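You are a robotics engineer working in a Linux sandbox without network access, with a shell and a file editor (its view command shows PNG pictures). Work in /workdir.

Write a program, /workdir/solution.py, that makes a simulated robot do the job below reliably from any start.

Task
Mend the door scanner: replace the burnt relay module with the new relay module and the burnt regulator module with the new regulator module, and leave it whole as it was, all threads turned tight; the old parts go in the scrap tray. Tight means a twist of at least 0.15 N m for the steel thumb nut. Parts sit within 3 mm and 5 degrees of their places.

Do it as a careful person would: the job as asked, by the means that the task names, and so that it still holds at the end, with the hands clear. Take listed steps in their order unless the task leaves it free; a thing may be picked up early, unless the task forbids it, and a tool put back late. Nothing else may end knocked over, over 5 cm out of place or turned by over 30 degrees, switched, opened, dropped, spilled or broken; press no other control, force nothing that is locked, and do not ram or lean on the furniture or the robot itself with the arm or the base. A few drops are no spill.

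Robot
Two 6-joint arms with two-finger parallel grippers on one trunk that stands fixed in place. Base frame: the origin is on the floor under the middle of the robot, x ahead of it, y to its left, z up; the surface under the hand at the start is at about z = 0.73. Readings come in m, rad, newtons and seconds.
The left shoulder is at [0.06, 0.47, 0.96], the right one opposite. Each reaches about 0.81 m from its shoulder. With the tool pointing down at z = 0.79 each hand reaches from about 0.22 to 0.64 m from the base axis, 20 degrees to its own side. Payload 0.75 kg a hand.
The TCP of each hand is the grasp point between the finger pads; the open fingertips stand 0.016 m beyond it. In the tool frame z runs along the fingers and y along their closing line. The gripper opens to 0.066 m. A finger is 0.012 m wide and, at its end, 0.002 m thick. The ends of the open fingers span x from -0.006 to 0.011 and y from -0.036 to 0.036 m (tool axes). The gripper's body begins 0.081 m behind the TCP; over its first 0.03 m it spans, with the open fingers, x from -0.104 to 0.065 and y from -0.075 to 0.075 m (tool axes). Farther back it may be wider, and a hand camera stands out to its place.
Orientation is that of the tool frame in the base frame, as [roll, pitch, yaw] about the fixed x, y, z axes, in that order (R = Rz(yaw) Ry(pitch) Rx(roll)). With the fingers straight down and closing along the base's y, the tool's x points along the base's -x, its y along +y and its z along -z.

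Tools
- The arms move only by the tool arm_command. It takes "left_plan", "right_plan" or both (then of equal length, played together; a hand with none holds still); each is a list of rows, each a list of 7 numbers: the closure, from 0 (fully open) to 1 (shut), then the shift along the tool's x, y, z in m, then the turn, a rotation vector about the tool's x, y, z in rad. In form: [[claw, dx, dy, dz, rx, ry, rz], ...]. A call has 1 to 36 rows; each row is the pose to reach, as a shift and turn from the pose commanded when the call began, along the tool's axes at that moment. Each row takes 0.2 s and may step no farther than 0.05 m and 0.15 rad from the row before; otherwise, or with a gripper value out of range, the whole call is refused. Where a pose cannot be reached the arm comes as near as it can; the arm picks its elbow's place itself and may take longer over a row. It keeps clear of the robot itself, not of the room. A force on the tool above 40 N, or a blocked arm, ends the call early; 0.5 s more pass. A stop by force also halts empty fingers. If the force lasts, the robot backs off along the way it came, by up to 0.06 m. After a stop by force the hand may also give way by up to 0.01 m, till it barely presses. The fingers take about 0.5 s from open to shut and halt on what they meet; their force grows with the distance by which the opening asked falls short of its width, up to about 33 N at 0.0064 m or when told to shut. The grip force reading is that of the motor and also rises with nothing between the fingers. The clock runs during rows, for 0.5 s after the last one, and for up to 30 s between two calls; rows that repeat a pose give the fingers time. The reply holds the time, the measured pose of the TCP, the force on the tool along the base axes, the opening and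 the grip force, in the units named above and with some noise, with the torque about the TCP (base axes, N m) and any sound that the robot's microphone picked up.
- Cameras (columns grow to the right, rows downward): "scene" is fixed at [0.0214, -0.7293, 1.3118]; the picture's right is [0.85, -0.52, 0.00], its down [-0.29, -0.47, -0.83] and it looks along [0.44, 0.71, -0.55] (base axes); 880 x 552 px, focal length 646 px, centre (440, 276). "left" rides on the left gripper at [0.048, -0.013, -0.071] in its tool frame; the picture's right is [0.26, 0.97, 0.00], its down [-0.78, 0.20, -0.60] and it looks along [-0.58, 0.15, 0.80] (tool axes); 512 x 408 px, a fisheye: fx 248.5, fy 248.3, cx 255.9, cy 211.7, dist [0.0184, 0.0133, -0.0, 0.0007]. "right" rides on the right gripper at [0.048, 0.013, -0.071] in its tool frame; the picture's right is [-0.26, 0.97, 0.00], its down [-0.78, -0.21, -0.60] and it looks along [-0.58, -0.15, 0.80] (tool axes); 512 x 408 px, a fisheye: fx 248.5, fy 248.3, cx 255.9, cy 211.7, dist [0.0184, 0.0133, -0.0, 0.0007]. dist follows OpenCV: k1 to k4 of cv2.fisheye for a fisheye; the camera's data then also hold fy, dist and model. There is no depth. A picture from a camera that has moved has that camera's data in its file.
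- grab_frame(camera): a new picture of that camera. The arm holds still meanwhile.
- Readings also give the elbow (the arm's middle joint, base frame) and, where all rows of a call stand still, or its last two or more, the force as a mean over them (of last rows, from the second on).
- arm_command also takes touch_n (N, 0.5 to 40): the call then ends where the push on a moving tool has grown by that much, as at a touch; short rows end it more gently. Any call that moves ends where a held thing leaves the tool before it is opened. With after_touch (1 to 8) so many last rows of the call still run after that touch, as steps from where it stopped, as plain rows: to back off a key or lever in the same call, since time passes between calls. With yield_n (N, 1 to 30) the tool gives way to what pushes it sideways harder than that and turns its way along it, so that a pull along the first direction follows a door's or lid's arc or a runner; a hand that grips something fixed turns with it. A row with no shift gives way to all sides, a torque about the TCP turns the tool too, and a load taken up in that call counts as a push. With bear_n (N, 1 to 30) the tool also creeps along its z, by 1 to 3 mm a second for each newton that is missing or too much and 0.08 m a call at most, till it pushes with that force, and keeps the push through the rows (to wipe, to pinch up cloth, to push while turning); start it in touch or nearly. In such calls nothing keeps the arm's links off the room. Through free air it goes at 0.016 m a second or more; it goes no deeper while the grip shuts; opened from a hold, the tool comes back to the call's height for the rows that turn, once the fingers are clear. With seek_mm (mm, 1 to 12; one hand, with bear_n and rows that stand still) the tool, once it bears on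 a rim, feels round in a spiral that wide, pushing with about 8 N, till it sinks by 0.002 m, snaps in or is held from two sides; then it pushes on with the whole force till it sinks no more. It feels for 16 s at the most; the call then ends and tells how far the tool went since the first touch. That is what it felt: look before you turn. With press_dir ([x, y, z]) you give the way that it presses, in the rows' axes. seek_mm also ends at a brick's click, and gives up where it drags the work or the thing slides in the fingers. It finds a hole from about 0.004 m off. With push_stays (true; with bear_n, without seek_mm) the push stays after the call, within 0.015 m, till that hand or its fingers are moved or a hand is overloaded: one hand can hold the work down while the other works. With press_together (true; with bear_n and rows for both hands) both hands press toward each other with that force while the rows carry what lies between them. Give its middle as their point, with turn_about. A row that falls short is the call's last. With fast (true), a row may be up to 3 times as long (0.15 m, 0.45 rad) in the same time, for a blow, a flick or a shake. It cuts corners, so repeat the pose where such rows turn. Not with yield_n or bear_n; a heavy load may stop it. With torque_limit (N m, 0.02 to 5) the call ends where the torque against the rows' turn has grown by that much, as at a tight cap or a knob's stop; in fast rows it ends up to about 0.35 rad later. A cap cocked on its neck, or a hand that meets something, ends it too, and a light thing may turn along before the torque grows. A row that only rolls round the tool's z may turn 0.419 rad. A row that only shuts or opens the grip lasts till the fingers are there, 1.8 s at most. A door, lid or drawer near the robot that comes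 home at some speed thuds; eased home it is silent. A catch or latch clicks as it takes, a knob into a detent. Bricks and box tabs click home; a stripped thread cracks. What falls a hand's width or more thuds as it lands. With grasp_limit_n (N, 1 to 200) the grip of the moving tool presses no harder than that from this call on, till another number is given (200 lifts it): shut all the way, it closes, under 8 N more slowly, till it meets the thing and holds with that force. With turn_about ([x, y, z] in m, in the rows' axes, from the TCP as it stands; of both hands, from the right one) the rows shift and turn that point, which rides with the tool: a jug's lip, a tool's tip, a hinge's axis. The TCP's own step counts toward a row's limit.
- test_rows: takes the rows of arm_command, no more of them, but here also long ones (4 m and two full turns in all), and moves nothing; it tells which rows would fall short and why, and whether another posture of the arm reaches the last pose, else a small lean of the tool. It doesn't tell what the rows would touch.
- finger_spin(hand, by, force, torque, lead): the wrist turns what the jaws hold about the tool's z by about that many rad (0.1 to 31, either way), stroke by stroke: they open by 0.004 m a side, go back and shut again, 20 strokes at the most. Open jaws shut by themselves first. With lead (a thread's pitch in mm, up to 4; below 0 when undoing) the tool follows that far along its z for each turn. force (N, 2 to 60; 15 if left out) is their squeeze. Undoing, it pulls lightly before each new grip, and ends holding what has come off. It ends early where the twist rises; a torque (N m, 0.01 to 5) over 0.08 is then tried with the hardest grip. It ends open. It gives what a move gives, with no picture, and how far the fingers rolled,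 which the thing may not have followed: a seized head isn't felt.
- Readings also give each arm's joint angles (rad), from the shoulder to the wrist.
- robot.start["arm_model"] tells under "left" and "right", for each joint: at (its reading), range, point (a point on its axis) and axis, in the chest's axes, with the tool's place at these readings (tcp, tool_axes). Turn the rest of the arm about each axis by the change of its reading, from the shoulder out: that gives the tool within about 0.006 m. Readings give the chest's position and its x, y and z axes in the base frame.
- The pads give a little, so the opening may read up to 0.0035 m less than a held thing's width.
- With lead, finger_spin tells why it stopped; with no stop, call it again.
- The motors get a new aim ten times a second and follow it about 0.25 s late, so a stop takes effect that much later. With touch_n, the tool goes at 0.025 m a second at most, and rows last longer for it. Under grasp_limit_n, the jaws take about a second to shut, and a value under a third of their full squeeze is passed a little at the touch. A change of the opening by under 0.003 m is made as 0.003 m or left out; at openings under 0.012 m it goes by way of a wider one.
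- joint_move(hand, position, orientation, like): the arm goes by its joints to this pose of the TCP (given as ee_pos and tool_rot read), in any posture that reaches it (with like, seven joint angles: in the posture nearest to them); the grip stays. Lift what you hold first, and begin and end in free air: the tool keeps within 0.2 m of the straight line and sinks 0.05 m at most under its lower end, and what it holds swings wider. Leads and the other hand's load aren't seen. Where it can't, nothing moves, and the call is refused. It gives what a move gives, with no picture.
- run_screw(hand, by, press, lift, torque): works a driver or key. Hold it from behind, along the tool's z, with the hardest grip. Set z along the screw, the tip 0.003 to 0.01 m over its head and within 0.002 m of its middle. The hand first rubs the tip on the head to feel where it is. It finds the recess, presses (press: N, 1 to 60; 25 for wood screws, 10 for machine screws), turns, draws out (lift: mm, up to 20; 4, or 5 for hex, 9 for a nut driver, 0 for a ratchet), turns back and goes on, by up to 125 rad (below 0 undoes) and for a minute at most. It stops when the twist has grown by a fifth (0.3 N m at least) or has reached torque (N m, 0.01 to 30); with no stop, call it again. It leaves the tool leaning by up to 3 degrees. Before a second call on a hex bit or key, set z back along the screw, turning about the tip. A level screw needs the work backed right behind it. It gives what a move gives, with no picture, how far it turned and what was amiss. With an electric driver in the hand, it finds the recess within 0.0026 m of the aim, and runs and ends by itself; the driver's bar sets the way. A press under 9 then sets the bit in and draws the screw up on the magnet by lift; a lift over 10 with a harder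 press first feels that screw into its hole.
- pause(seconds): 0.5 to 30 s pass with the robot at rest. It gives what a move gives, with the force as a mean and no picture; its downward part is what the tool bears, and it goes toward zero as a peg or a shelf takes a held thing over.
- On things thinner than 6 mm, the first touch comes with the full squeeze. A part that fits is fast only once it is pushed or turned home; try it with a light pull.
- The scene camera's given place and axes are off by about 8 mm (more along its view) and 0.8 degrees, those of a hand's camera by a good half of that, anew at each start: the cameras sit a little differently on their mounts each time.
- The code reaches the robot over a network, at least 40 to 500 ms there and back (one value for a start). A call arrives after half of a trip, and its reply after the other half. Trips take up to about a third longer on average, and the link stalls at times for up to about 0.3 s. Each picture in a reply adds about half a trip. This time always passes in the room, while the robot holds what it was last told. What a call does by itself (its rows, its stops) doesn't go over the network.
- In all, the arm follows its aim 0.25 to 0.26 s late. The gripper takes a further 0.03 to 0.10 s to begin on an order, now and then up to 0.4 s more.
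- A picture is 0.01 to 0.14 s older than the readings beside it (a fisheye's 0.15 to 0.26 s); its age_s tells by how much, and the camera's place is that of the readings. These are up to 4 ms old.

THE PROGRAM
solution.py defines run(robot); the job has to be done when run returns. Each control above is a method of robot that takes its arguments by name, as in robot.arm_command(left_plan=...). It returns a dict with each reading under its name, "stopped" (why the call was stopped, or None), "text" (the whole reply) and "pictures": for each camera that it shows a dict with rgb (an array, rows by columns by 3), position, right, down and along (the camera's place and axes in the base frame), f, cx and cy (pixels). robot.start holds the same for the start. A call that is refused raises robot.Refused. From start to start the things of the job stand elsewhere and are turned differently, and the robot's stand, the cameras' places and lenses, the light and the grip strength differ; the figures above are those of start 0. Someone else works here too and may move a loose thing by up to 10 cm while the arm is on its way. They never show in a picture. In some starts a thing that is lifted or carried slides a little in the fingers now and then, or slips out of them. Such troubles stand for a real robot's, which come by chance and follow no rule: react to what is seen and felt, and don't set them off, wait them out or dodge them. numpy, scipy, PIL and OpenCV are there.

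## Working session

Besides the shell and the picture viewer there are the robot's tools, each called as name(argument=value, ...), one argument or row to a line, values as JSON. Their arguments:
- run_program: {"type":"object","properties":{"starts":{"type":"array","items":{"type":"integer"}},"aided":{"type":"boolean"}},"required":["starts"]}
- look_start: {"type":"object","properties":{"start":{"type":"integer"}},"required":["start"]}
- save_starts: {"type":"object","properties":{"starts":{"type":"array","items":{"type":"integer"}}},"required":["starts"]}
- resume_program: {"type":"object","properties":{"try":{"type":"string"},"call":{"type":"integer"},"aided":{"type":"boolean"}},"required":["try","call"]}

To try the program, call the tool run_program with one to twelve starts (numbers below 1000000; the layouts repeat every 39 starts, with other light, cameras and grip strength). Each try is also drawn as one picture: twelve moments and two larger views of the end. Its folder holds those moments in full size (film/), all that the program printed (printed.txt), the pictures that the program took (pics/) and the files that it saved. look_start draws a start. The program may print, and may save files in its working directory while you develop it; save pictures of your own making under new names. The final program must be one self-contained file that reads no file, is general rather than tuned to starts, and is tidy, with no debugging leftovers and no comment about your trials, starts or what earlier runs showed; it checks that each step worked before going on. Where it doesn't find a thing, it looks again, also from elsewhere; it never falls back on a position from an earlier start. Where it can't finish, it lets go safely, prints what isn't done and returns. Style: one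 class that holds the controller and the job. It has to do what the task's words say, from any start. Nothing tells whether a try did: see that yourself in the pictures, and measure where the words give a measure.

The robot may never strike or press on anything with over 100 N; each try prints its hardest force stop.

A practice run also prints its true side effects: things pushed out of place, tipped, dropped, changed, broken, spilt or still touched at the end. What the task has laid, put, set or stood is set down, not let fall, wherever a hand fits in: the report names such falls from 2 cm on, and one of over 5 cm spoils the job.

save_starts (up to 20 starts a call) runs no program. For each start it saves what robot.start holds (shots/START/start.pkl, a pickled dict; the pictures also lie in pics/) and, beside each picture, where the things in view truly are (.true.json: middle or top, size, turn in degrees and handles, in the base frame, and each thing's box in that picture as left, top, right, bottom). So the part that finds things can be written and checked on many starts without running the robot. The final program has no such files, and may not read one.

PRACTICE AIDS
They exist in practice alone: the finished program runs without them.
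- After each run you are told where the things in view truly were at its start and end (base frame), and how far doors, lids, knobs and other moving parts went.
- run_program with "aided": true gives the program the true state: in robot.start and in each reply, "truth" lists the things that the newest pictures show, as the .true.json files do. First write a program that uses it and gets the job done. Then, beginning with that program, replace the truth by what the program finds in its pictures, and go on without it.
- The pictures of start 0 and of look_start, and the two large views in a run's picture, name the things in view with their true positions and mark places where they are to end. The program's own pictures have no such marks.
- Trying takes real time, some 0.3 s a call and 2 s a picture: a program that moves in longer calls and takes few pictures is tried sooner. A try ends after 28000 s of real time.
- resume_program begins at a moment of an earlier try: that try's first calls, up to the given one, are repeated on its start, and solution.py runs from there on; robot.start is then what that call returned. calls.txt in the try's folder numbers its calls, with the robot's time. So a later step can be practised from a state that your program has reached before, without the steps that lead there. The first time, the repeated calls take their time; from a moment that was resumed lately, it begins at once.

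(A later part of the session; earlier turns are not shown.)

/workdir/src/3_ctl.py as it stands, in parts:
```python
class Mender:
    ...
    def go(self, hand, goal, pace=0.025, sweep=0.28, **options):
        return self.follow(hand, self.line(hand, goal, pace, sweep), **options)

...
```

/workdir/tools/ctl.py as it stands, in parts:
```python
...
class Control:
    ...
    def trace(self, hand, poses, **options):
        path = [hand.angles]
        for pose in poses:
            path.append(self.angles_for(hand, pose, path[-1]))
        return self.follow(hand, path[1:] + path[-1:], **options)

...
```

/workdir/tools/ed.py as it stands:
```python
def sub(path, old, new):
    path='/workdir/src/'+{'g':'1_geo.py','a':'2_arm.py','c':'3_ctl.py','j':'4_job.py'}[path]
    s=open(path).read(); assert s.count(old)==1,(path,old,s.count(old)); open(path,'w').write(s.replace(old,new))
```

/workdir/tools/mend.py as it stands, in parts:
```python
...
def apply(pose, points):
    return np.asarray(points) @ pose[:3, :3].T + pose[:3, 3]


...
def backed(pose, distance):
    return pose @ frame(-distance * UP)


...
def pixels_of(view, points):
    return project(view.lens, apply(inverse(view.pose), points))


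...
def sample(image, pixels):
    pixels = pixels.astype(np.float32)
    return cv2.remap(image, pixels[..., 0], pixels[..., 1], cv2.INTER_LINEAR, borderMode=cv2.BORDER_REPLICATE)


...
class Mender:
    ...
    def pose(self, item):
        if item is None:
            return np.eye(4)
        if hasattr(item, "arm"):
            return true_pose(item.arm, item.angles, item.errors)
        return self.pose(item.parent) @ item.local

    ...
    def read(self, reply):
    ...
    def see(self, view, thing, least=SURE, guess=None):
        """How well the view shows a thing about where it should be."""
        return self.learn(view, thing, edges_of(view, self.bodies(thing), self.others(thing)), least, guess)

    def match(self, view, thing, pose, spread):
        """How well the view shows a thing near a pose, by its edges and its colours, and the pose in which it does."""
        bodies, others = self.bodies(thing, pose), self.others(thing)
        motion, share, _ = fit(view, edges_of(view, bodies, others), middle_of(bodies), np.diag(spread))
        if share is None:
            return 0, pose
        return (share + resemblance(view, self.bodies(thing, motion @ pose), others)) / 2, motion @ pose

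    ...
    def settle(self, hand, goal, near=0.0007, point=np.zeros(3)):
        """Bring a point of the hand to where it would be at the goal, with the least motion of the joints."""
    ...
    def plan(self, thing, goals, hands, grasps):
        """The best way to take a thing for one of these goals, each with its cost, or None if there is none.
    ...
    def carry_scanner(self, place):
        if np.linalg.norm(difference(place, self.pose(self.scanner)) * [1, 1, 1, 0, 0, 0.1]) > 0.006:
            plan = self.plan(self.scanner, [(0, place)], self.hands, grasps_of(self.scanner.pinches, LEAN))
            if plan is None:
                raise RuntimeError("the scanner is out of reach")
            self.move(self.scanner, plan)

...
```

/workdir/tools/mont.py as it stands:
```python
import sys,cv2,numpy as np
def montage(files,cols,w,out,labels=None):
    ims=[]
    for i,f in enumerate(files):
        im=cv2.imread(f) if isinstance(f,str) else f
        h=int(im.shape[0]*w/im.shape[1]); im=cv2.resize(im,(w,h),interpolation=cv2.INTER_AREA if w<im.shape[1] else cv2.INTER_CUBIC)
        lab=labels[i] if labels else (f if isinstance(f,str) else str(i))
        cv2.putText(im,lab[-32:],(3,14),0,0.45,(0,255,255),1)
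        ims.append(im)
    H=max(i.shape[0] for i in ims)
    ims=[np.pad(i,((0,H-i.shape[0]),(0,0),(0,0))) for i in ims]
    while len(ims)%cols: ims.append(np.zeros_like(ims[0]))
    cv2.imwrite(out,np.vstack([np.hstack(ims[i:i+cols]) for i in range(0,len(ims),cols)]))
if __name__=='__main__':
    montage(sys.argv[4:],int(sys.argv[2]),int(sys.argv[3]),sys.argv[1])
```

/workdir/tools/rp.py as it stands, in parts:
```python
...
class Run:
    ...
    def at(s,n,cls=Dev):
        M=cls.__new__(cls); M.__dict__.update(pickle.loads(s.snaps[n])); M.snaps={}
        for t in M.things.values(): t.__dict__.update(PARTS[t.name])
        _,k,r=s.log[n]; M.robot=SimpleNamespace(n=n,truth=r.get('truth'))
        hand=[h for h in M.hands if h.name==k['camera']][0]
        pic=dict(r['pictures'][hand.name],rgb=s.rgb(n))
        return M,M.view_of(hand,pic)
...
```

```bash
cd /workdir && cat > /tmp/e1.py <<'E'
from ed import sub
sub('j','''        self.go(hand, backed(self.pose(thing) @ plan.grasp, 0.025))
        self.confirm''','''        self.settle(hand, backed(self.pose(thing) @ plan.grasp, 0.028), near=0.002)
        self.confirm''')
sub('j','''        if self.home is None:
            self.home = self.pose(self.scanner)
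        self.carry_scanner(self.work_place)

    def return_scanner(self):
        self.carry_scanner(self.home)
''','''        self.carry_scanner(self.work_place)

    def return_scanner(self):
        if self.scanner.home is not None:
            self.carry_scanner(self.scanner.home)
''')
sub('j','''        hand.refuge = goal if thing.parent else self.pose(thing)
''','''        hand.refuge = goal if thing.parent else self.pose(thing)
        if thing.home is None:
            thing.home = self.pose(thing)
''')
sub('c','self.board = self.home = self.work_place = None','self.board = self.work_place = None')
sub('c','parent=None, lost=True,','parent=None, home=None, lost=True,')
E
./py /tmp/e1.py; cat tools/stats.py; ./py tools/stats.py 048 049 2>&1 | cut -c1-250 | tail -40
```

```text
import sys,re,glob,numpy as np,collections
sh=collections.defaultdict(list); tries=collections.defaultdict(list)
for pat in sys.argv[1:]:
  for d in sorted(glob.glob(f'/workdir/runs/{pat}*')):
    step=''; cur=None
    for l in open(d+'/trace.txt'):
        m=re.search(r'STEP \d+ (\w+) \[(.*?)\]',l)
        if m: step=m[1]+' '+m[2].split(',')[0].strip("'"); cur=None
        m=re.search(r'see [lr] ([a-z ]+): (ok|NO) ([\d.]+)',l)
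        if m: sh[(step,m[1])].append(float(m[3]))
        m=re.search(r'(slip_on|wiggle_in) (left|right) ([a-z ]+?)( \(| $)',l)
        if m: cur=m[3]; tries[cur].append(0); ind=len(l.split(' ',1)[1])-len(l.split(' ',1)[1].lstrip())
        elif cur and re.match(r'#\d+ '+' '*(ind+2)+'settle',l): tries[cur][-1]+=1
        elif cur and re.match(r'#\d+ '+' '*ind+r'\S',l): cur=None
for k,v in sh.items(): print(k,len(v),np.round(np.percentile(v,[0,10,50]),2))
for k,v in tries.items(): print(k,v)
('take_off coil board', 'scanner') 48 [0.62 0.67 0.78]
('take_off coil board', 'coil board') 48 [0.63 0.74 0.84]
('take_off clamp', 'scanner') 48 [0.61 0.68 0.74]
('take_off clamp', 'clamp') 48 [0.58 0.69 0.8 ]
('scrap burnt relay', 'scrap tray') 24 [0.36 0.63 0.71]
('scrap burnt relay', 'scanner') 72 [0.59 0.63 0.72]
('scrap burnt relay', 'burnt relay') 26 [0.   0.4  0.54]
('plug_in new relay', 'scanner') 94 [0.4  0.63 0.72]
('plug_in new relay', 'new relay') 122 [0.02 0.88 0.93]
('scrap burnt regulator', 'scrap tray') 23 [0.63 0.64 0.71]
('scrap burnt regulator', 'scanner') 69 [0.58 0.68 0.74]
('scrap burnt regulator', 'burnt regulator') 23 [0.38 0.46 0.63]
('plug_in new regulator', 'scanner') 92 [0.62 0.67 0.8 ]
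('plug_in new regulator', 'new regulator') 115 [0.59 0.71 0.84]
('put_on clamp', 'scanner') 131 [0.53 0.66 0.81]
('put_on clamp', 'clamp') 154 [0.39 0.64 0.8 ]
('put_on coil board', 'scanner') 129 [0.54 0.75 1.  ]
('put_on coil board', 'coil board') 164 [0.04 0.73 0.82]
('put_on cover', 'scanner') 60 [0.3  0.44 0.68]
('put_on cover', 'cover') 165 [0.05 0.85 0.92]
('screw_on left nut', 'scanner') 258 [0.62 0.67 0.87]
('screw_on left nut', 'left nut') 120 [0.59 0.8  0.9 ]
('screw_on right nut', 'scanner') 271 [0.49 0.6  0.74]
('screw_on right nut', 'right nut') 132 [0.05 0.77 0.85]
('return_scanner ', 'scanner') 94 [0.69 0.75 0.82]
('calibrate left', 'left') 2 [0.5  0.5  0.52]
('calibrate right', 'right') 2 [0.56 0.56 0.57]
('bring_scanner ', 'new relay') 36 [0.86 0.89 0.93]
('scrap burnt relay', 'right') 24 [0.18 0.48 0.51]
('scrap burnt relay', 'left') 6 [0.37 0.38 0.39]
('plug_in new relay', 'clamp') 2 [0.13 0.13 0.14]
('plug_in new relay', 'right') 1 [0.58 0.58 0.58]
('bring_scanner ', 'new regulator') 4 [0.53 0.55 0.64]
new relay [1, 1, 1, 1, 1, 1, 1, 1, 1, 1, 1, 1, 1, 1, 1, 1, 1, 2, 1, 1, 1, 1, 1]
new regulator [1, 1, 1, 1, 1, 1, 1, 1, 1, 1, 1, 1, 1, 1, 1, 1, 1, 1, 1, 1, 1, 1, 1]
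clamp [1, 1, 1, 3, 1, 1, 1, 1, 1, 1, 1, 1, 1, 1, 1, 2, 1, 1, 1, 1, 1, 1, 1]
coil board [1, 1, 1, 1, 1, 1, 1, 1, 1, 2, 1, 1, 1, 1, 0, 1, 1, 1, 3, 1, 1, 1, 1, 1]
cover [1, 2, 2, 2, 1, 1, 1, 5, 1, 1, 1, 3, 1, 1, 1, 1, 1, 2, 5, 1, 1, 1, 1, 1]
left nut [1, 1, 1, 1, 2, 1, 1, 1, 1, 1, 1, 1, 2, 1, 1, 1, 1, 1, 1, 1, 2, 1, 1]
right nut [1, 1, 1, 1, 5, 1, 1, 1, 5, 1, 2, 1, 1, 1, 1, 1, 1, 1, 1, 3, 1, 1, 1]
```

```bash
cd /workdir && grep -n "see . cover: ok\|see . coil board: ok" runs/049_start84/trace.txt | cut -c1-110 | head -12; cat > /tmp/v.py <<'E'
from rp import *
R=Run('049_start84'); ims=[]
L=open(R.dir+'/trace.txt').read().split('\n')
for name in ('cover','coil board','clamp'):
    ns=[int(m[1]) for l in L if (m:=re.match(r'#(\d+)\s+see \w '+name+': ok',l))]
    n=ns[2]; M,v=R.at(n); th=M.things[name]; M.see(v,th); z={'cover':0.054,'coil board':0.009,'clamp':0.033}[name]
    g=np.array(list(product(np.arange(-0.035,0.035,0.00015),np.arange(-0.095,0.095,0.00015),[z])))
    px=pixels_of(v,apply(M.pose(th),g)).reshape(467,-1,2)
    ims.append(sample(v.rgb,px)[:,:,::-1].astype(np.uint8))
cv2.imwrite('/workdir/view/m1.png',np.vstack(ims))
E
./py /tmp/v.py
```

```text
184:#281     see r cover: ok 0.73 d[-0.2  0.3  0.6][-0.2  0.2  0.1] (501.3,-117.0,85.2|0.2,t0) err[-0.5 -0.1  
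188:#287     see r cover: ok 0.92 d[-0.2  0.   0.9][-0.   0.   0.1] (502.2,-117.4,0.0|-0.2,t0) err[-0.8 -0.4  
199:#306     see l coil board: ok 0.88 d[-0.   0.2  1.3][ 0.2 -0.1  0.1] (549.6,190.5,84.2|0.0,t0) err[-2.4  0
203:#313     see l coil board: ok 0.88 d[0.  0.4 0.3][-0.  -0.   0.3] (548.4,190.2,0.0|0.5,t0) err[-1.6  1.2  
330:#554   see l coil board: ok 0.87 d[-0.  -0.3  0.4][-0.1 -0.  -0.1] (548.3,190.2,0.0|0.5,t0) err[-1.7  1.2 
331:#556   see l coil board: ok 0.91 d[-0.1  0.3  0. ][-0.   0.   0.1] (548.2,190.5,0.0|0.6,t0) err[-1.8  1.5 
336:#562   see l coil board: ok 0.86 d[-0.   0.2  0.7][ 0.2 -0.   0.1] (372.0,2.8,94.6|1.2,t1) err[-1.1 -0.3 -
338:#564   see l coil board: ok 0.89 d[ 0. -0.  0.][-0.  -0.1 -0. ] (372.5,1.9,78.9|1.2,t1) err[-1.6 -0.1 -0.1
341:#573   see l coil board: ok 0.8 d[0.  0.1 0.1][ 0.   0.1 -0. ] (369.8,1.9,66.9|1.1,t1) err[-1.1 -0.2 -0.1]
343:#575 see l coil board: ok 0.8 d[-0.  -0.3 -0.3][-0.1 -0.1 -0. ] (369.5,0.2,39.2|1.1,t0) err[-1.5 -0.8  0.3
352:#589   see r cover: ok 0.88 d[-0.2  0.1  0. ][-0.1 -0.   0. ] (501.9,-117.5,0.0|-0.2,t0) err[-1.1 -0.5 -0.
353:#591   see r cover: ok 0.91 d[-0.  -0.4 -0.1][-0.1 -0.  -0. ] (501.9,-117.8,0.0|-0.2,t0) err[-1.1 -0.8 -0.
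#589 see r cover: ok 0.88 d[-0.2  0.1  0. ][-0.1  0.   0. ] (502.0,-117.6,0.0|-0.2,t0) err[-1.  -0.6 -0. ] dyaw -0.2 tilt 0
#554 see l coil board: ok 0.87 d[-0.  -0.4  0.3][-0.1  0.  -0.1] (548.3,190.3,0.0|0.6,t0) err[-1.7  1.3  0. ] dyaw 0.6 tilt 0
#515 see l clamp: ok 0.82 d[-0.1  0.  -0.2][ 0.  0. -0.] (383.4,227.0,0.0|0.7,t0) err[-2.6  0.   0.4] dyaw 0.7 tilt 0
```

View /workdir/view/m1.png

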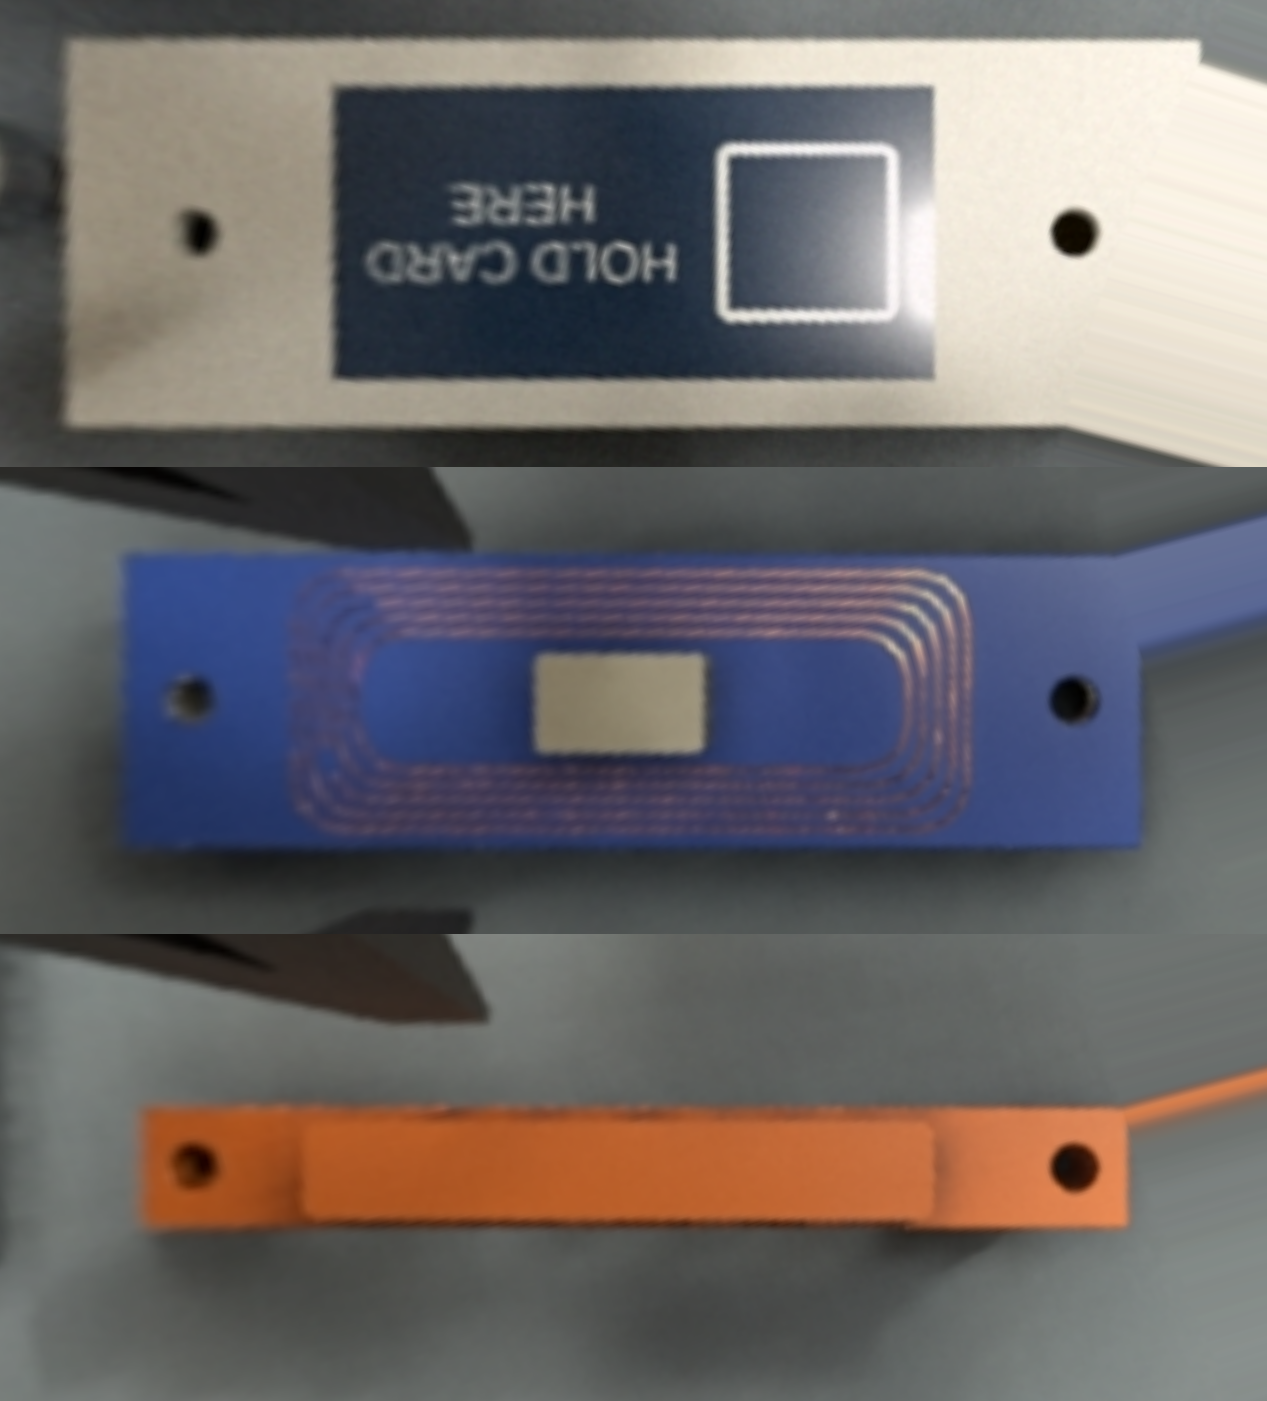

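```bash
cd /workdir && ls && wc -l src/*.py && cat build.sh dev.sh && cat src/1_geo.py
```

```text
backup
build.sh
dev.sh
pics
py
runs
shots
solution.py
src
start0
tools
view
  429 src/1_geo.py
  238 src/2_arm.py
  363 src/3_ctl.py
  626 src/4_job.py
 1656 total
#!/bin/sh
cd /workdir; cat src/1_geo.py src/2_arm.py src/3_ctl.py src/4_job.py > tools/mend.py
if [ "$1" = final ]; then cp tools/mend.py solution.py; fi
#!/bin/sh
# usage: dev.sh "args for make_run"
cd /workdir; ./build.sh
cat > solution.py <<X
import sys; sys.path.insert(0,'/workdir/tools')
from devrun import *
run=make_run($1)
X
"""Mend the door scanner: swap its two burnt modules for the new ones and close it up again.

The arms are soft and their readings are off, so all fine work goes by the hand cameras: models of the parts are
fitted to the edges in each picture, and one Kalman filter keeps the parts' poses together with the arms' errors.
A hand's pose is that of the point midway between its fingertips.
"""
from functools import cache
from itertools import combinations, islice, product
from operator import itemgetter
from types import SimpleNamespace

import cv2
import numpy as np
from scipy.linalg import block_diag
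from scipy.spatial.transform import Rotation

MM = 0.001
UP = np.array([0.0, 0.0, 1.0])
DOWN = np.diag([-1.0, 1.0, -1.0])
BOARD_TOP = 0.741
BOARD_COLOUR = (110, 125, 140)
first_of = itemgetter(0)


# Poses

def turn(vector):
    return Rotation.from_rotvec(vector).as_matrix()


def turn_of(matrix):
    return Rotation.from_matrix(matrix[:3, :3]).as_rotvec()


def yaw_of(pose):
    return np.arctan2(pose[1, 0] - pose[0, 1], pose[0, 0] + pose[1, 1])


def frame(place=(0, 0, 0), axes=np.eye(3)):
    pose = np.eye(4)
    pose[:3, :3], pose[:3, 3] = axes, place
    return pose


def standing(place, yaw=0.0, height=BOARD_TOP):
    return frame((place[0], place[1], height), turn(yaw * UP))


def inverse(pose):
    return frame(-pose[:3, :3].T @ pose[:3, 3], pose[:3, :3].T)


def apply(pose, points):
    return np.asarray(points) @ pose[:3, :3].T + pose[:3, 3]


def unit(vectors):
    return vectors / (np.linalg.norm(vectors, axis=-1, keepdims=True) + 1e-12)


def nudge(step, pivot):
    """The motion that turns by step[3:] about the pivot and shifts by step[:3]."""
    axes = turn(step[3:])
    return frame(pivot + step[:3] - axes @ pivot, axes)


def moved(pose, shift, twist=(0, 0, 0)):
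    return nudge(np.r_[shift, twist], pose[:3, 3]) @ pose


def raised(pose, height):
    return moved(pose, height * UP)


def backed(pose, distance):
    return pose @ frame(-distance * UP)


def tilt_of(pose):
    return np.arccos(np.clip(pose[2, 2], -1, 1))


def difference(goal, pose):
    """The shift and turn, in the outer frame's axes, that lead from a pose to a goal."""
    return np.r_[goal[:3, 3] - pose[:3, 3], turn_of(goal[:3, :3] @ pose[:3, :3].T)]


def spiral(count, gap):
    """Level shifts that begin with none and spread evenly outward."""
    numbers = np.arange(count)
    return gap * np.sqrt(numbers)[:, None] * np.c_[np.cos(2.4 * numbers), np.sin(2.4 * numbers), 0 * numbers]


def carried(lever):
    """What turns a nudge about one point into the same nudge about a point this far from it."""
    return np.block([[np.eye(3), np.cross(np.eye(3), lever).T], [np.zeros((3, 3)), np.eye(3)]])


# Shapes. A solid is a row: round or not, middle, half sizes, colour, and the weight of its edges in a fit, which is
# negative for bare metal, whose brightness can't be foretold. A body is a pair of solids and their pose.

def block(x, y, across, along, foot, top, colour=(0, 0, 0), weight=1):
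    return [0, *(MM * np.array([x, y, (foot + top) / 2, across / 2, along / 2, (top - foot) / 2])), *colour, weight]


def disc(x, y, diameter, foot, top, colour, weight=1):
    return [1, *block(x, y, diameter, diameter, foot, top, colour, weight)[1:]]


def bounds(bodies):
    """The lowest and the highest corner of the upright box round bodies."""
    signs = np.array(list(product((-1, 1), repeat=3)))[:, None]
    points = np.vstack([apply(pose, solids[:, 1:4] + signs * solids[:, 4:7]).reshape(-1, 3) for solids, pose in bodies])
    return points.min(0), points.max(0)


def middle_of(bodies):
    return np.mean(bounds(bodies), 0)


def gap_between(box, other):
    return np.maximum(other[0] - box[1], box[0] - other[1])[..., :2].max(-1)


def crossings(solids, pose, origins, directions):
    """How far rays go till they enter, and till they leave, the extent of each solid along each of its axes."""
    origin = apply(inverse(pose), origins)[:, None] - solids[:, 1:4]
    way = (directions @ pose[:3, :3] + 1e-12)[:, None]
    middle, half = -origin / way, solids[:, 4:7] / np.abs(way)
    near, far = middle - half, middle + half
    discs = solids[:, 0] == 1
    flat = (way[..., :2] ** 2).sum(-1)
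    closest = -(origin[:, discs, :2] * way[..., :2]).sum(-1) / flat
    chord = closest ** 2 - ((origin[:, discs, :2] ** 2).sum(-1) - solids[discs, 4] ** 2) / flat
    chord = np.where(chord > 0, np.sqrt(np.abs(chord)), -np.inf)
    near[:, discs, :2], far[:, discs, :2] = (closest - chord)[..., None], (closest + chord)[..., None]
    return near, far


def cast(eye, directions, bodies):
    """Depth, colour and face number of what rays meet first among bodies."""
    count = len(directions)
    depth, colour, face = np.full(count, np.inf), np.full((count, 3), BOARD_COLOUR, float), np.full(count, -1)
    for number, (solids, pose) in enumerate(bodies):
        near, far = crossings(solids, pose, eye[None], directions)
        enter = near.max(-1)
        enter[(enter > far.min(-1)) | (enter < 0)] = np.inf
        first, each = enter.argmin(1), np.arange(count)
        side, nearer = near[each, first].argmax(-1), enter[each, first] < depth
        depth[nearer] = enter[each, first][nearer]
        colour[nearer] = (solids[first, 7:10] * np.where(np.abs(pose[2, side]) > 0.7, 1, 0.7)[:, None])[nearer]
        face[nearer] = (1000 * number + 3 * first + side)[nearer]
    return depth, colour, face


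def overlap(points, way, bodies, margin=0.0):
    """How far points must go this way to be past all bodies by a margin."""
    most = -np.inf
    for solids, pose in bodies:
        solids = solids + margin * np.isin(np.arange(11), (4, 5, 6))
        size = np.linalg.norm(np.abs(solids[:, 1:4]) + solids[:, 4:7], axis=1).max()
        near, far = crossings(solids, pose, points[np.linalg.norm(np.cross(points - pose[:3, 3], way), axis=1) < size], way[None])
        most = far.min(-1)[far.min(-1) > near.max(-1)].max(initial=most)
    return most


def outline(solids, eye, spacing):
    """Points, tangents and solid numbers along the edges of solids, as seen from an eye in their frame."""
    points, tangents, owners = [], [], []
    for number, solid in enumerate(solids):
        middle, half = solid[1:4], solid[4:7]
        step = spacing * np.linalg.norm(middle - eye)
        levels = (1, -1) if half[2] > 0.3 * MM else (1,)
        lines = []
        if solid[0]:
            angle = np.linspace(0, 2 * np.pi, max(10, int(2 * np.pi * half[0] / step)), endpoint=False)
            ring = np.c_[np.cos(angle), np.sin(angle), 0 * angle]
            for level in levels:
                points.append(middle + half * (ring + level * UP))
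                tangents.append(np.cross(UP, ring))
            towards = eye - middle
            spread = np.arccos(half[0] / max(half[0], np.hypot(*towards[:2])))
            for angle in np.arctan2(towards[1], towards[0]) + np.array([-spread, spread]):
                lines.append(([np.cos(angle), np.sin(angle), 0], 2))
        else:
            for a in (-1, 1):
                lines += [([0, a, level], 0) for level in levels] + [([a, 0, level], 1) for level in levels]
                lines += [([a, b, 0], 2) for b in (-1, 1)]
        for corner, axis in lines:
            count = min(int(2 * half[axis] / step + 0.3), 40)
            along = (np.arange(count) + 0.7) / (count + 0.4) * 2 - 1
            points.append(middle + half * (corner + along[:, None] * np.eye(3)[axis]))
            tangents.append(np.tile(np.eye(3)[axis], (count, 1)))
        owners += [number] * (sum(map(len, points)) - len(owners))
    return np.vstack(points), np.vstack(tangents), np.array(owners, int)


def skeleton(bodies):
    """Points along all edges of bodies."""
    return np.vstack([apply(pose, outline(solids, 10 * UP, 0.0008)[0]) for solids, pose in bodies] + [np.zeros((0, 3))])


def struts(corners, count):
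    """Points along the lines between all corners of a convex shape."""
    return np.vstack([np.linspace(first, last, count) for first, last in combinations(corners, 2)])


def lying(solids, tilt):
    """The pose in which solids, tilted by this rotation vector, rest on the origin."""
    points = skeleton([(solids, frame(axes=turn(tilt)))])
    return frame(-np.r_[(points.min(0) + points.max(0))[:2] / 2, points[:, 2].min()], turn(tilt))


# Pictures

def project(lens, points):
    """Pixels of points given in a fisheye's frame."""
    side = np.hypot(points[:, 0], points[:, 1]) + 1e-12
    angle = np.arctan2(side, points[:, 2])
    radius = angle * np.polyval([*lens["dist"][::-1], 1], angle ** 2)
    return points[:, :2] * (radius / side)[:, None] * [lens["f"], lens["fy"]] + [lens["cx"], lens["cy"]]


def rays(lens, pixels):
    """Unit rays in a fisheye's frame through pixels."""
    flat = (pixels - [lens["cx"], lens["cy"]]) / [lens["f"], lens["fy"]]
    angle = radius = np.linalg.norm(flat, axis=1) + 1e-12
    for _ in range(8):
        angle = radius / np.polyval([*lens["dist"][::-1], 1], angle ** 2)
    return np.c_[flat * (np.sin(angle) / radius)[:, None], np.cos(angle)]


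def pixels_of(view, points):
    return project(view.lens, apply(inverse(view.pose), points))


def tone(rgb):
    """Log colours, with brightness counting less than hue so that shadows matter little."""
    logs = np.log(np.asarray(rgb, np.float32) + 12)
    return logs - 0.6 * logs.mean(-1, keepdims=True)


def sample(image, pixels):
    pixels = pixels.astype(np.float32)
    return cv2.remap(image, pixels[..., 0], pixels[..., 1], cv2.INTER_LINEAR, borderMode=cv2.BORDER_REPLICATE)


def contrast(change, expected):
    """The part of a change of tone that is as expected, and the size expected; where none is, any change will do."""
    size, grey = np.linalg.norm(expected, axis=-1), expected.mean(-1, keepdims=True)
    hue = expected - grey
    way = unit(hue + grey * np.minimum(grey ** 2 / ((hue ** 2).mean(-1, keepdims=True) + 1e-9), 1))
    along = np.where(size > 0, (change * way).sum(-1), np.linalg.norm(change, axis=-1))
    return along, np.where(size > 0, np.minimum(size, 0.7), 0.3)


def edges_seen(view, bodies, others, spacing=0.016):
    """The bodies' edge points that the view should show, with the change of tone expected across each."""
    eye, found = view.pose[:3, 3], []
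    for number, (solids, pose) in enumerate(bodies):
        point, tangent, owner = outline(solids, apply(inverse(pose), eye), spacing)
        found.append((apply(pose, point), tangent @ pose[:3, :3].T, 1000 * number + 3 * owner, solids[owner, 10]))
    points, tangents, owners, weights = map(np.concatenate, zip(*found))
    pixels = pixels_of(view, points)
    along = pixels_of(view, points + MM * tangents) - pixels
    normals, reach = unit(along[:, ::-1] * [1, -1]), np.linalg.norm(points - eye, axis=1)
    beside = pixels + np.array([-2.2, -0.15, 0.15, 2.2])[:, None, None] * normals
    depth, colour, face = cast(eye, rays(view.lens, beside.reshape(-1, 2)) @ view.pose[:3, :3].T, bodies + others)
    depth, colour, face = depth.reshape(4, -1), colour.reshape(4, -1, 3), face.reshape(4, -1)
    own = ((face >= owners) & (face < owners + 3) & (np.abs(depth - reach) < 2 * MM))[1:3].any(0)
    change = (tone(colour[2]) - tone(colour[1])) * (weights > 0)[:, None]
    alone = np.abs(colour[[0, 3]] - colour[[1, 2]]).max((0, 2)) < 1
    size = np.where(weights < 0, 1, np.linalg.norm(change, axis=1))
    weights = np.abs(weights) * np.where(alone, 1, 0.3) * np.minimum(size / 0.4, 1) ** 2
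    keep = own & (face[1] != face[2]) & (size > 0.05)
    keep &= (sample(view.clear, pixels[None])[0] > 0) & (np.linalg.norm(along, axis=1) * reach > 0.06)
    return SimpleNamespace(points=points[keep], normals=normals[keep], change=change[keep], owners=owners[keep],
                           weights=weights[keep])


def edges_of(view, bodies, others):
    """The edges of bodies that move as one among others, as a function of their motion."""
    return lambda motion: edges_seen(view, [(solids, motion @ pose) for solids, pose in bodies], others)


def slopes(view, points, pivot):
    """Pixels of points, and how they shift with each part of a nudge."""
    pixels = pixels_of(view, points)
    shifted = [pixels_of(view, apply(nudge(step, pivot), points)) for step in 1e-5 * np.eye(6)]
    return pixels, (np.stack(shifted, -1) - pixels[..., None]) / 1e-5


def measure(view, edges, pixels, span):
    """How far along its normal each edge lies from its pixel, and how clearly it shows."""
    steps = np.arange(-span - 2, span + 2.1, 0.5)
    each = np.arange(len(pixels))
    line = pixels[:, None] + steps[:, None] * edges.normals[:, None]
    aside = edges.normals[:, None, ::-1] * [1, -1]
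    profile = sum(sample(view.rgb, line + k * aside) for k in (-1, 0, 1)) / 3
    change = tone(profile[:, 4:]) - tone(profile[:, :-4])
    response, size = contrast(change, edges.change[:, None])
    match = response / (np.linalg.norm(change, axis=2) + 1e-6)
    peak = (response[:, 1:-1] >= response[:, :-2]) & (response[:, 1:-1] >= response[:, 2:])
    clarity = (np.clip(response / (0.03 + 0.35 * size), 0, 1) * np.clip(2 * match - 0.5, 0, 1))[:, 1:-1] * peak
    best = (clarity * np.exp(-0.5 * (steps[3:-3] / span) ** 2)).argmax(1)
    local = profile[each[:, None], np.clip(best[:, None] + 3 + np.arange(-5, 6), 0, len(steps) - 1)]
    rise = np.einsum("nsc,nc->ns", np.diff(local, axis=1), unit(local[:, 8] - local[:, 2]))
    rise = np.clip(rise - 0.3 * rise.max(1, keepdims=True), 0, None) ** 2
    offset = steps[best + 3] + (rise * (np.arange(-4.5, 5) / 2)).sum(1) / (rise.sum(1) + 1e-9)
    return offset, clarity[each, best]


def search(view, edges, pivot, root):
    """The nudge, among those that the spread allows, that lays the edges best on the picture."""
    rng = np.random.default_rng(0)
    pixels, slope = slopes(view, edges.points, pivot)
    width = np.sqrt(((slope @ root) ** 2).sum((1, 2)).mean())
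    best, scale = np.zeros((1, 6)), 1.0
    while width * scale > 1.2:
        blur = np.clip(width * scale / 5, 1, 3)
        tries = best[rng.integers(len(best), size=1000)] + scale * rng.normal(size=(1000, 6))
        tries[:len(best)] = best
        few = rng.permutation(len(pixels))[:200]
        smooth = cv2.GaussianBlur(view.tones, (0, 0), blur)
        spots = pixels[few] + np.tensordot(tries @ root.T, slope[few], (1, 2))
        across = (0.7 + blur) * edges.normals[few]
        response, size = contrast(sample(smooth, spots + across) - sample(smooth, spots - across), edges.change[few])
        score = np.clip(response / (0.03 + 0.5 * size), -0.2, 1) @ edges.weights[few] / edges.weights[few].sum()
        best = tries[np.argsort(0.004 * (tries ** 2).sum(1) - score)[:15]]
        scale *= 0.55
    return root @ best[0]


def share_of(edges, found):
    """The share of edges found, in which the few short ones that fix a long thing's place count as much as the rest."""
    moments = [(edges.normals.T * weights) @ edges.normals + 0.03 * weights.sum() * np.eye(2)
               for weights in (edges.weights * found, edges.weights)]
    return np.sqrt(np.linalg.det(moments[0]) / np.linalg.det(moments[1]))


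def fit(view, model, pivot, root, motion=None):
    """Move a model till its edges lie on the view's picture, beginning with the given motion or with a search.

    root is a square root of the covariance of the nudge about the pivot. Returns the motion, the share of the edges
    found in place (None if they are out of sight), and the covariance that is left.
    """
    unseen = np.eye(4), None, root @ root.T
    if motion is None:
        edges = model(np.eye(4))
        if len(edges.points) < 12:
            return unseen
        motion = nudge(search(view, edges, pivot, root), pivot)
    for spans in ((4, 3, 3), (2.5, 2, 2)):
        edges, start = model(motion), inverse(motion)
        if len(edges.points) < 12:
            return unseen
        for span in spans:
            pixels, slope = slopes(view, apply(motion @ start, edges.points), apply(motion, pivot))
            offsets, found = measure(view, edges, pixels, span)
            rows = np.einsum("ni,nij->nj", edges.normals, slope) @ root
            gone = np.linalg.solve(root, np.r_[apply(motion, pivot) - pivot, turn_of(motion)])
            step = np.zeros(6)
            for _ in range(5):
                weighted = rows.T * edges.weights * found / (1 + ((offsets - rows @ step) / (0.35 * span)) ** 2) ** 2
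                normal = weighted @ rows + np.eye(6)
                step = np.linalg.solve(normal, weighted @ offsets - gone)
            motion = nudge(root @ step, apply(motion, pivot)) @ motion
    return motion, share_of(edges, found * (np.abs(offsets - rows @ step) < 1)), root @ np.linalg.inv(normal) @ root.T


def resemblance(view, bodies, others):
    """The correlation between the picture's colours and those expected of bodies, in what the others don't explain."""
    corners = pixels_of(view, np.array(list(product(*zip(*bounds(bodies))))))
    pixels = np.array(list(product(*np.linspace(corners.min(0), corners.max(0), 30).T)))
    pixels = pixels[sample(view.clear, pixels[None])[0] > 0]
    if len(pixels) < 200:
        return 0
    directions = rays(view.lens, pixels) @ view.pose[:3, :3].T
    tones = [tone(cast(view.pose[:3, 3], directions, each)[1]) for each in (others, bodies + others)]
    without, expected, seen = (unit((each - each.mean(0)).ravel()) for each in (*tones, sample(view.tones, pixels[None])[0]))
    return unit(expected - (expected @ without) * without) @ unit(seen - (seen @ without) * without)


def grain(tones):
    """How clearly and in which direction tones change, whichever side is the brighter."""
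    rows, columns = np.gradient(tones, axis=(0, 1))
    doubled = ((rows + 1j * columns) ** 2).sum(2)
    return np.dstack([doubled.real, doubled.imag]) / (np.abs(doubled)[..., None] + 0.001)


def correlate(image, pattern):
    return sum(cv2.filter2D(image[..., k], -1, pattern[..., k]) for k in range(image.shape[2]))


def look_alikes(view, bodies, area, level, count):
    """Scores and poses of the spots in an area, this far over the board, that look most like the bodies from above."""
    cell, eye = np.linalg.norm(bounds(bodies)[1][:2]) / 12, 50 * UP
    across = cell * np.arange(-16, 17)
    directions = unit(np.array(list(product(across, across, [0]))) - eye)
    depth, _, face = cast(eye, directions, bodies)
    height = BOARD_TOP + level + eye[2] - np.median(depth[face >= 0])
    xs, ys = (np.arange(first - 8 * cell, last + 8 * cell, cell) for first, last in zip(*area))
    grid = np.stack(np.meshgrid(xs, ys, [height], indexing="ij"), -1)[:, :, 0]
    pixels = pixels_of(view, grid.reshape(-1, 3)).reshape(len(xs), len(ys), 2)
    clear = sample(view.clear, pixels) > 0
    if not clear.any():
        return []
    tones = sample(cv2.GaussianBlur(view.tones, (0, 0), 0.3 * view.lens["f"] * cell / (view.pose[2, 3] - height)), pixels)
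    lines = grain(tones) * clear[..., None]
    tones = (tones - np.median(tones[clear], axis=0)) * clear[..., None]
    yaws, scores = np.arange(24) * np.pi / 12, []
    for yaw in yaws:
        _, colour, face = cast(eye, directions @ turn(yaw * UP), bodies)
        support = cv2.dilate((face >= 0).reshape(33, 33).astype(np.float32), np.ones((7, 7)))
        support /= support.sum()
        pattern = cv2.GaussianBlur(tone(colour).reshape(33, 33, 3), (0, 0), 0.6)
        drawing = grain(pattern)
        pattern -= np.tensordot(support, pattern)
        own = np.tensordot(support, pattern ** 2).sum()
        seen = cv2.filter2D((tones ** 2).sum(2), -1, support) - (cv2.filter2D(tones, -1, support) ** 2).sum(2)
        scores.append(correlate(tones, support[..., None] * pattern) / np.sqrt(own * (seen + 0.2 * own))
                      + correlate(lines, drawing) / np.linalg.norm(drawing, axis=2).sum())
    best, found = np.max(scores, 0) * clear, []
    while len(found) < count and best.max() > 0.3:
        spot = np.unravel_index(best.argmax(), best.shape)
        yaw = yaws[np.argmax([score[spot] for score in scores])]
        found.append((best[spot], standing(grid[spot], yaw, BOARD_TOP + level)))
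        best[np.linalg.norm(grid - grid[spot], axis=2) < 8 * cell] = 0
    return found
```

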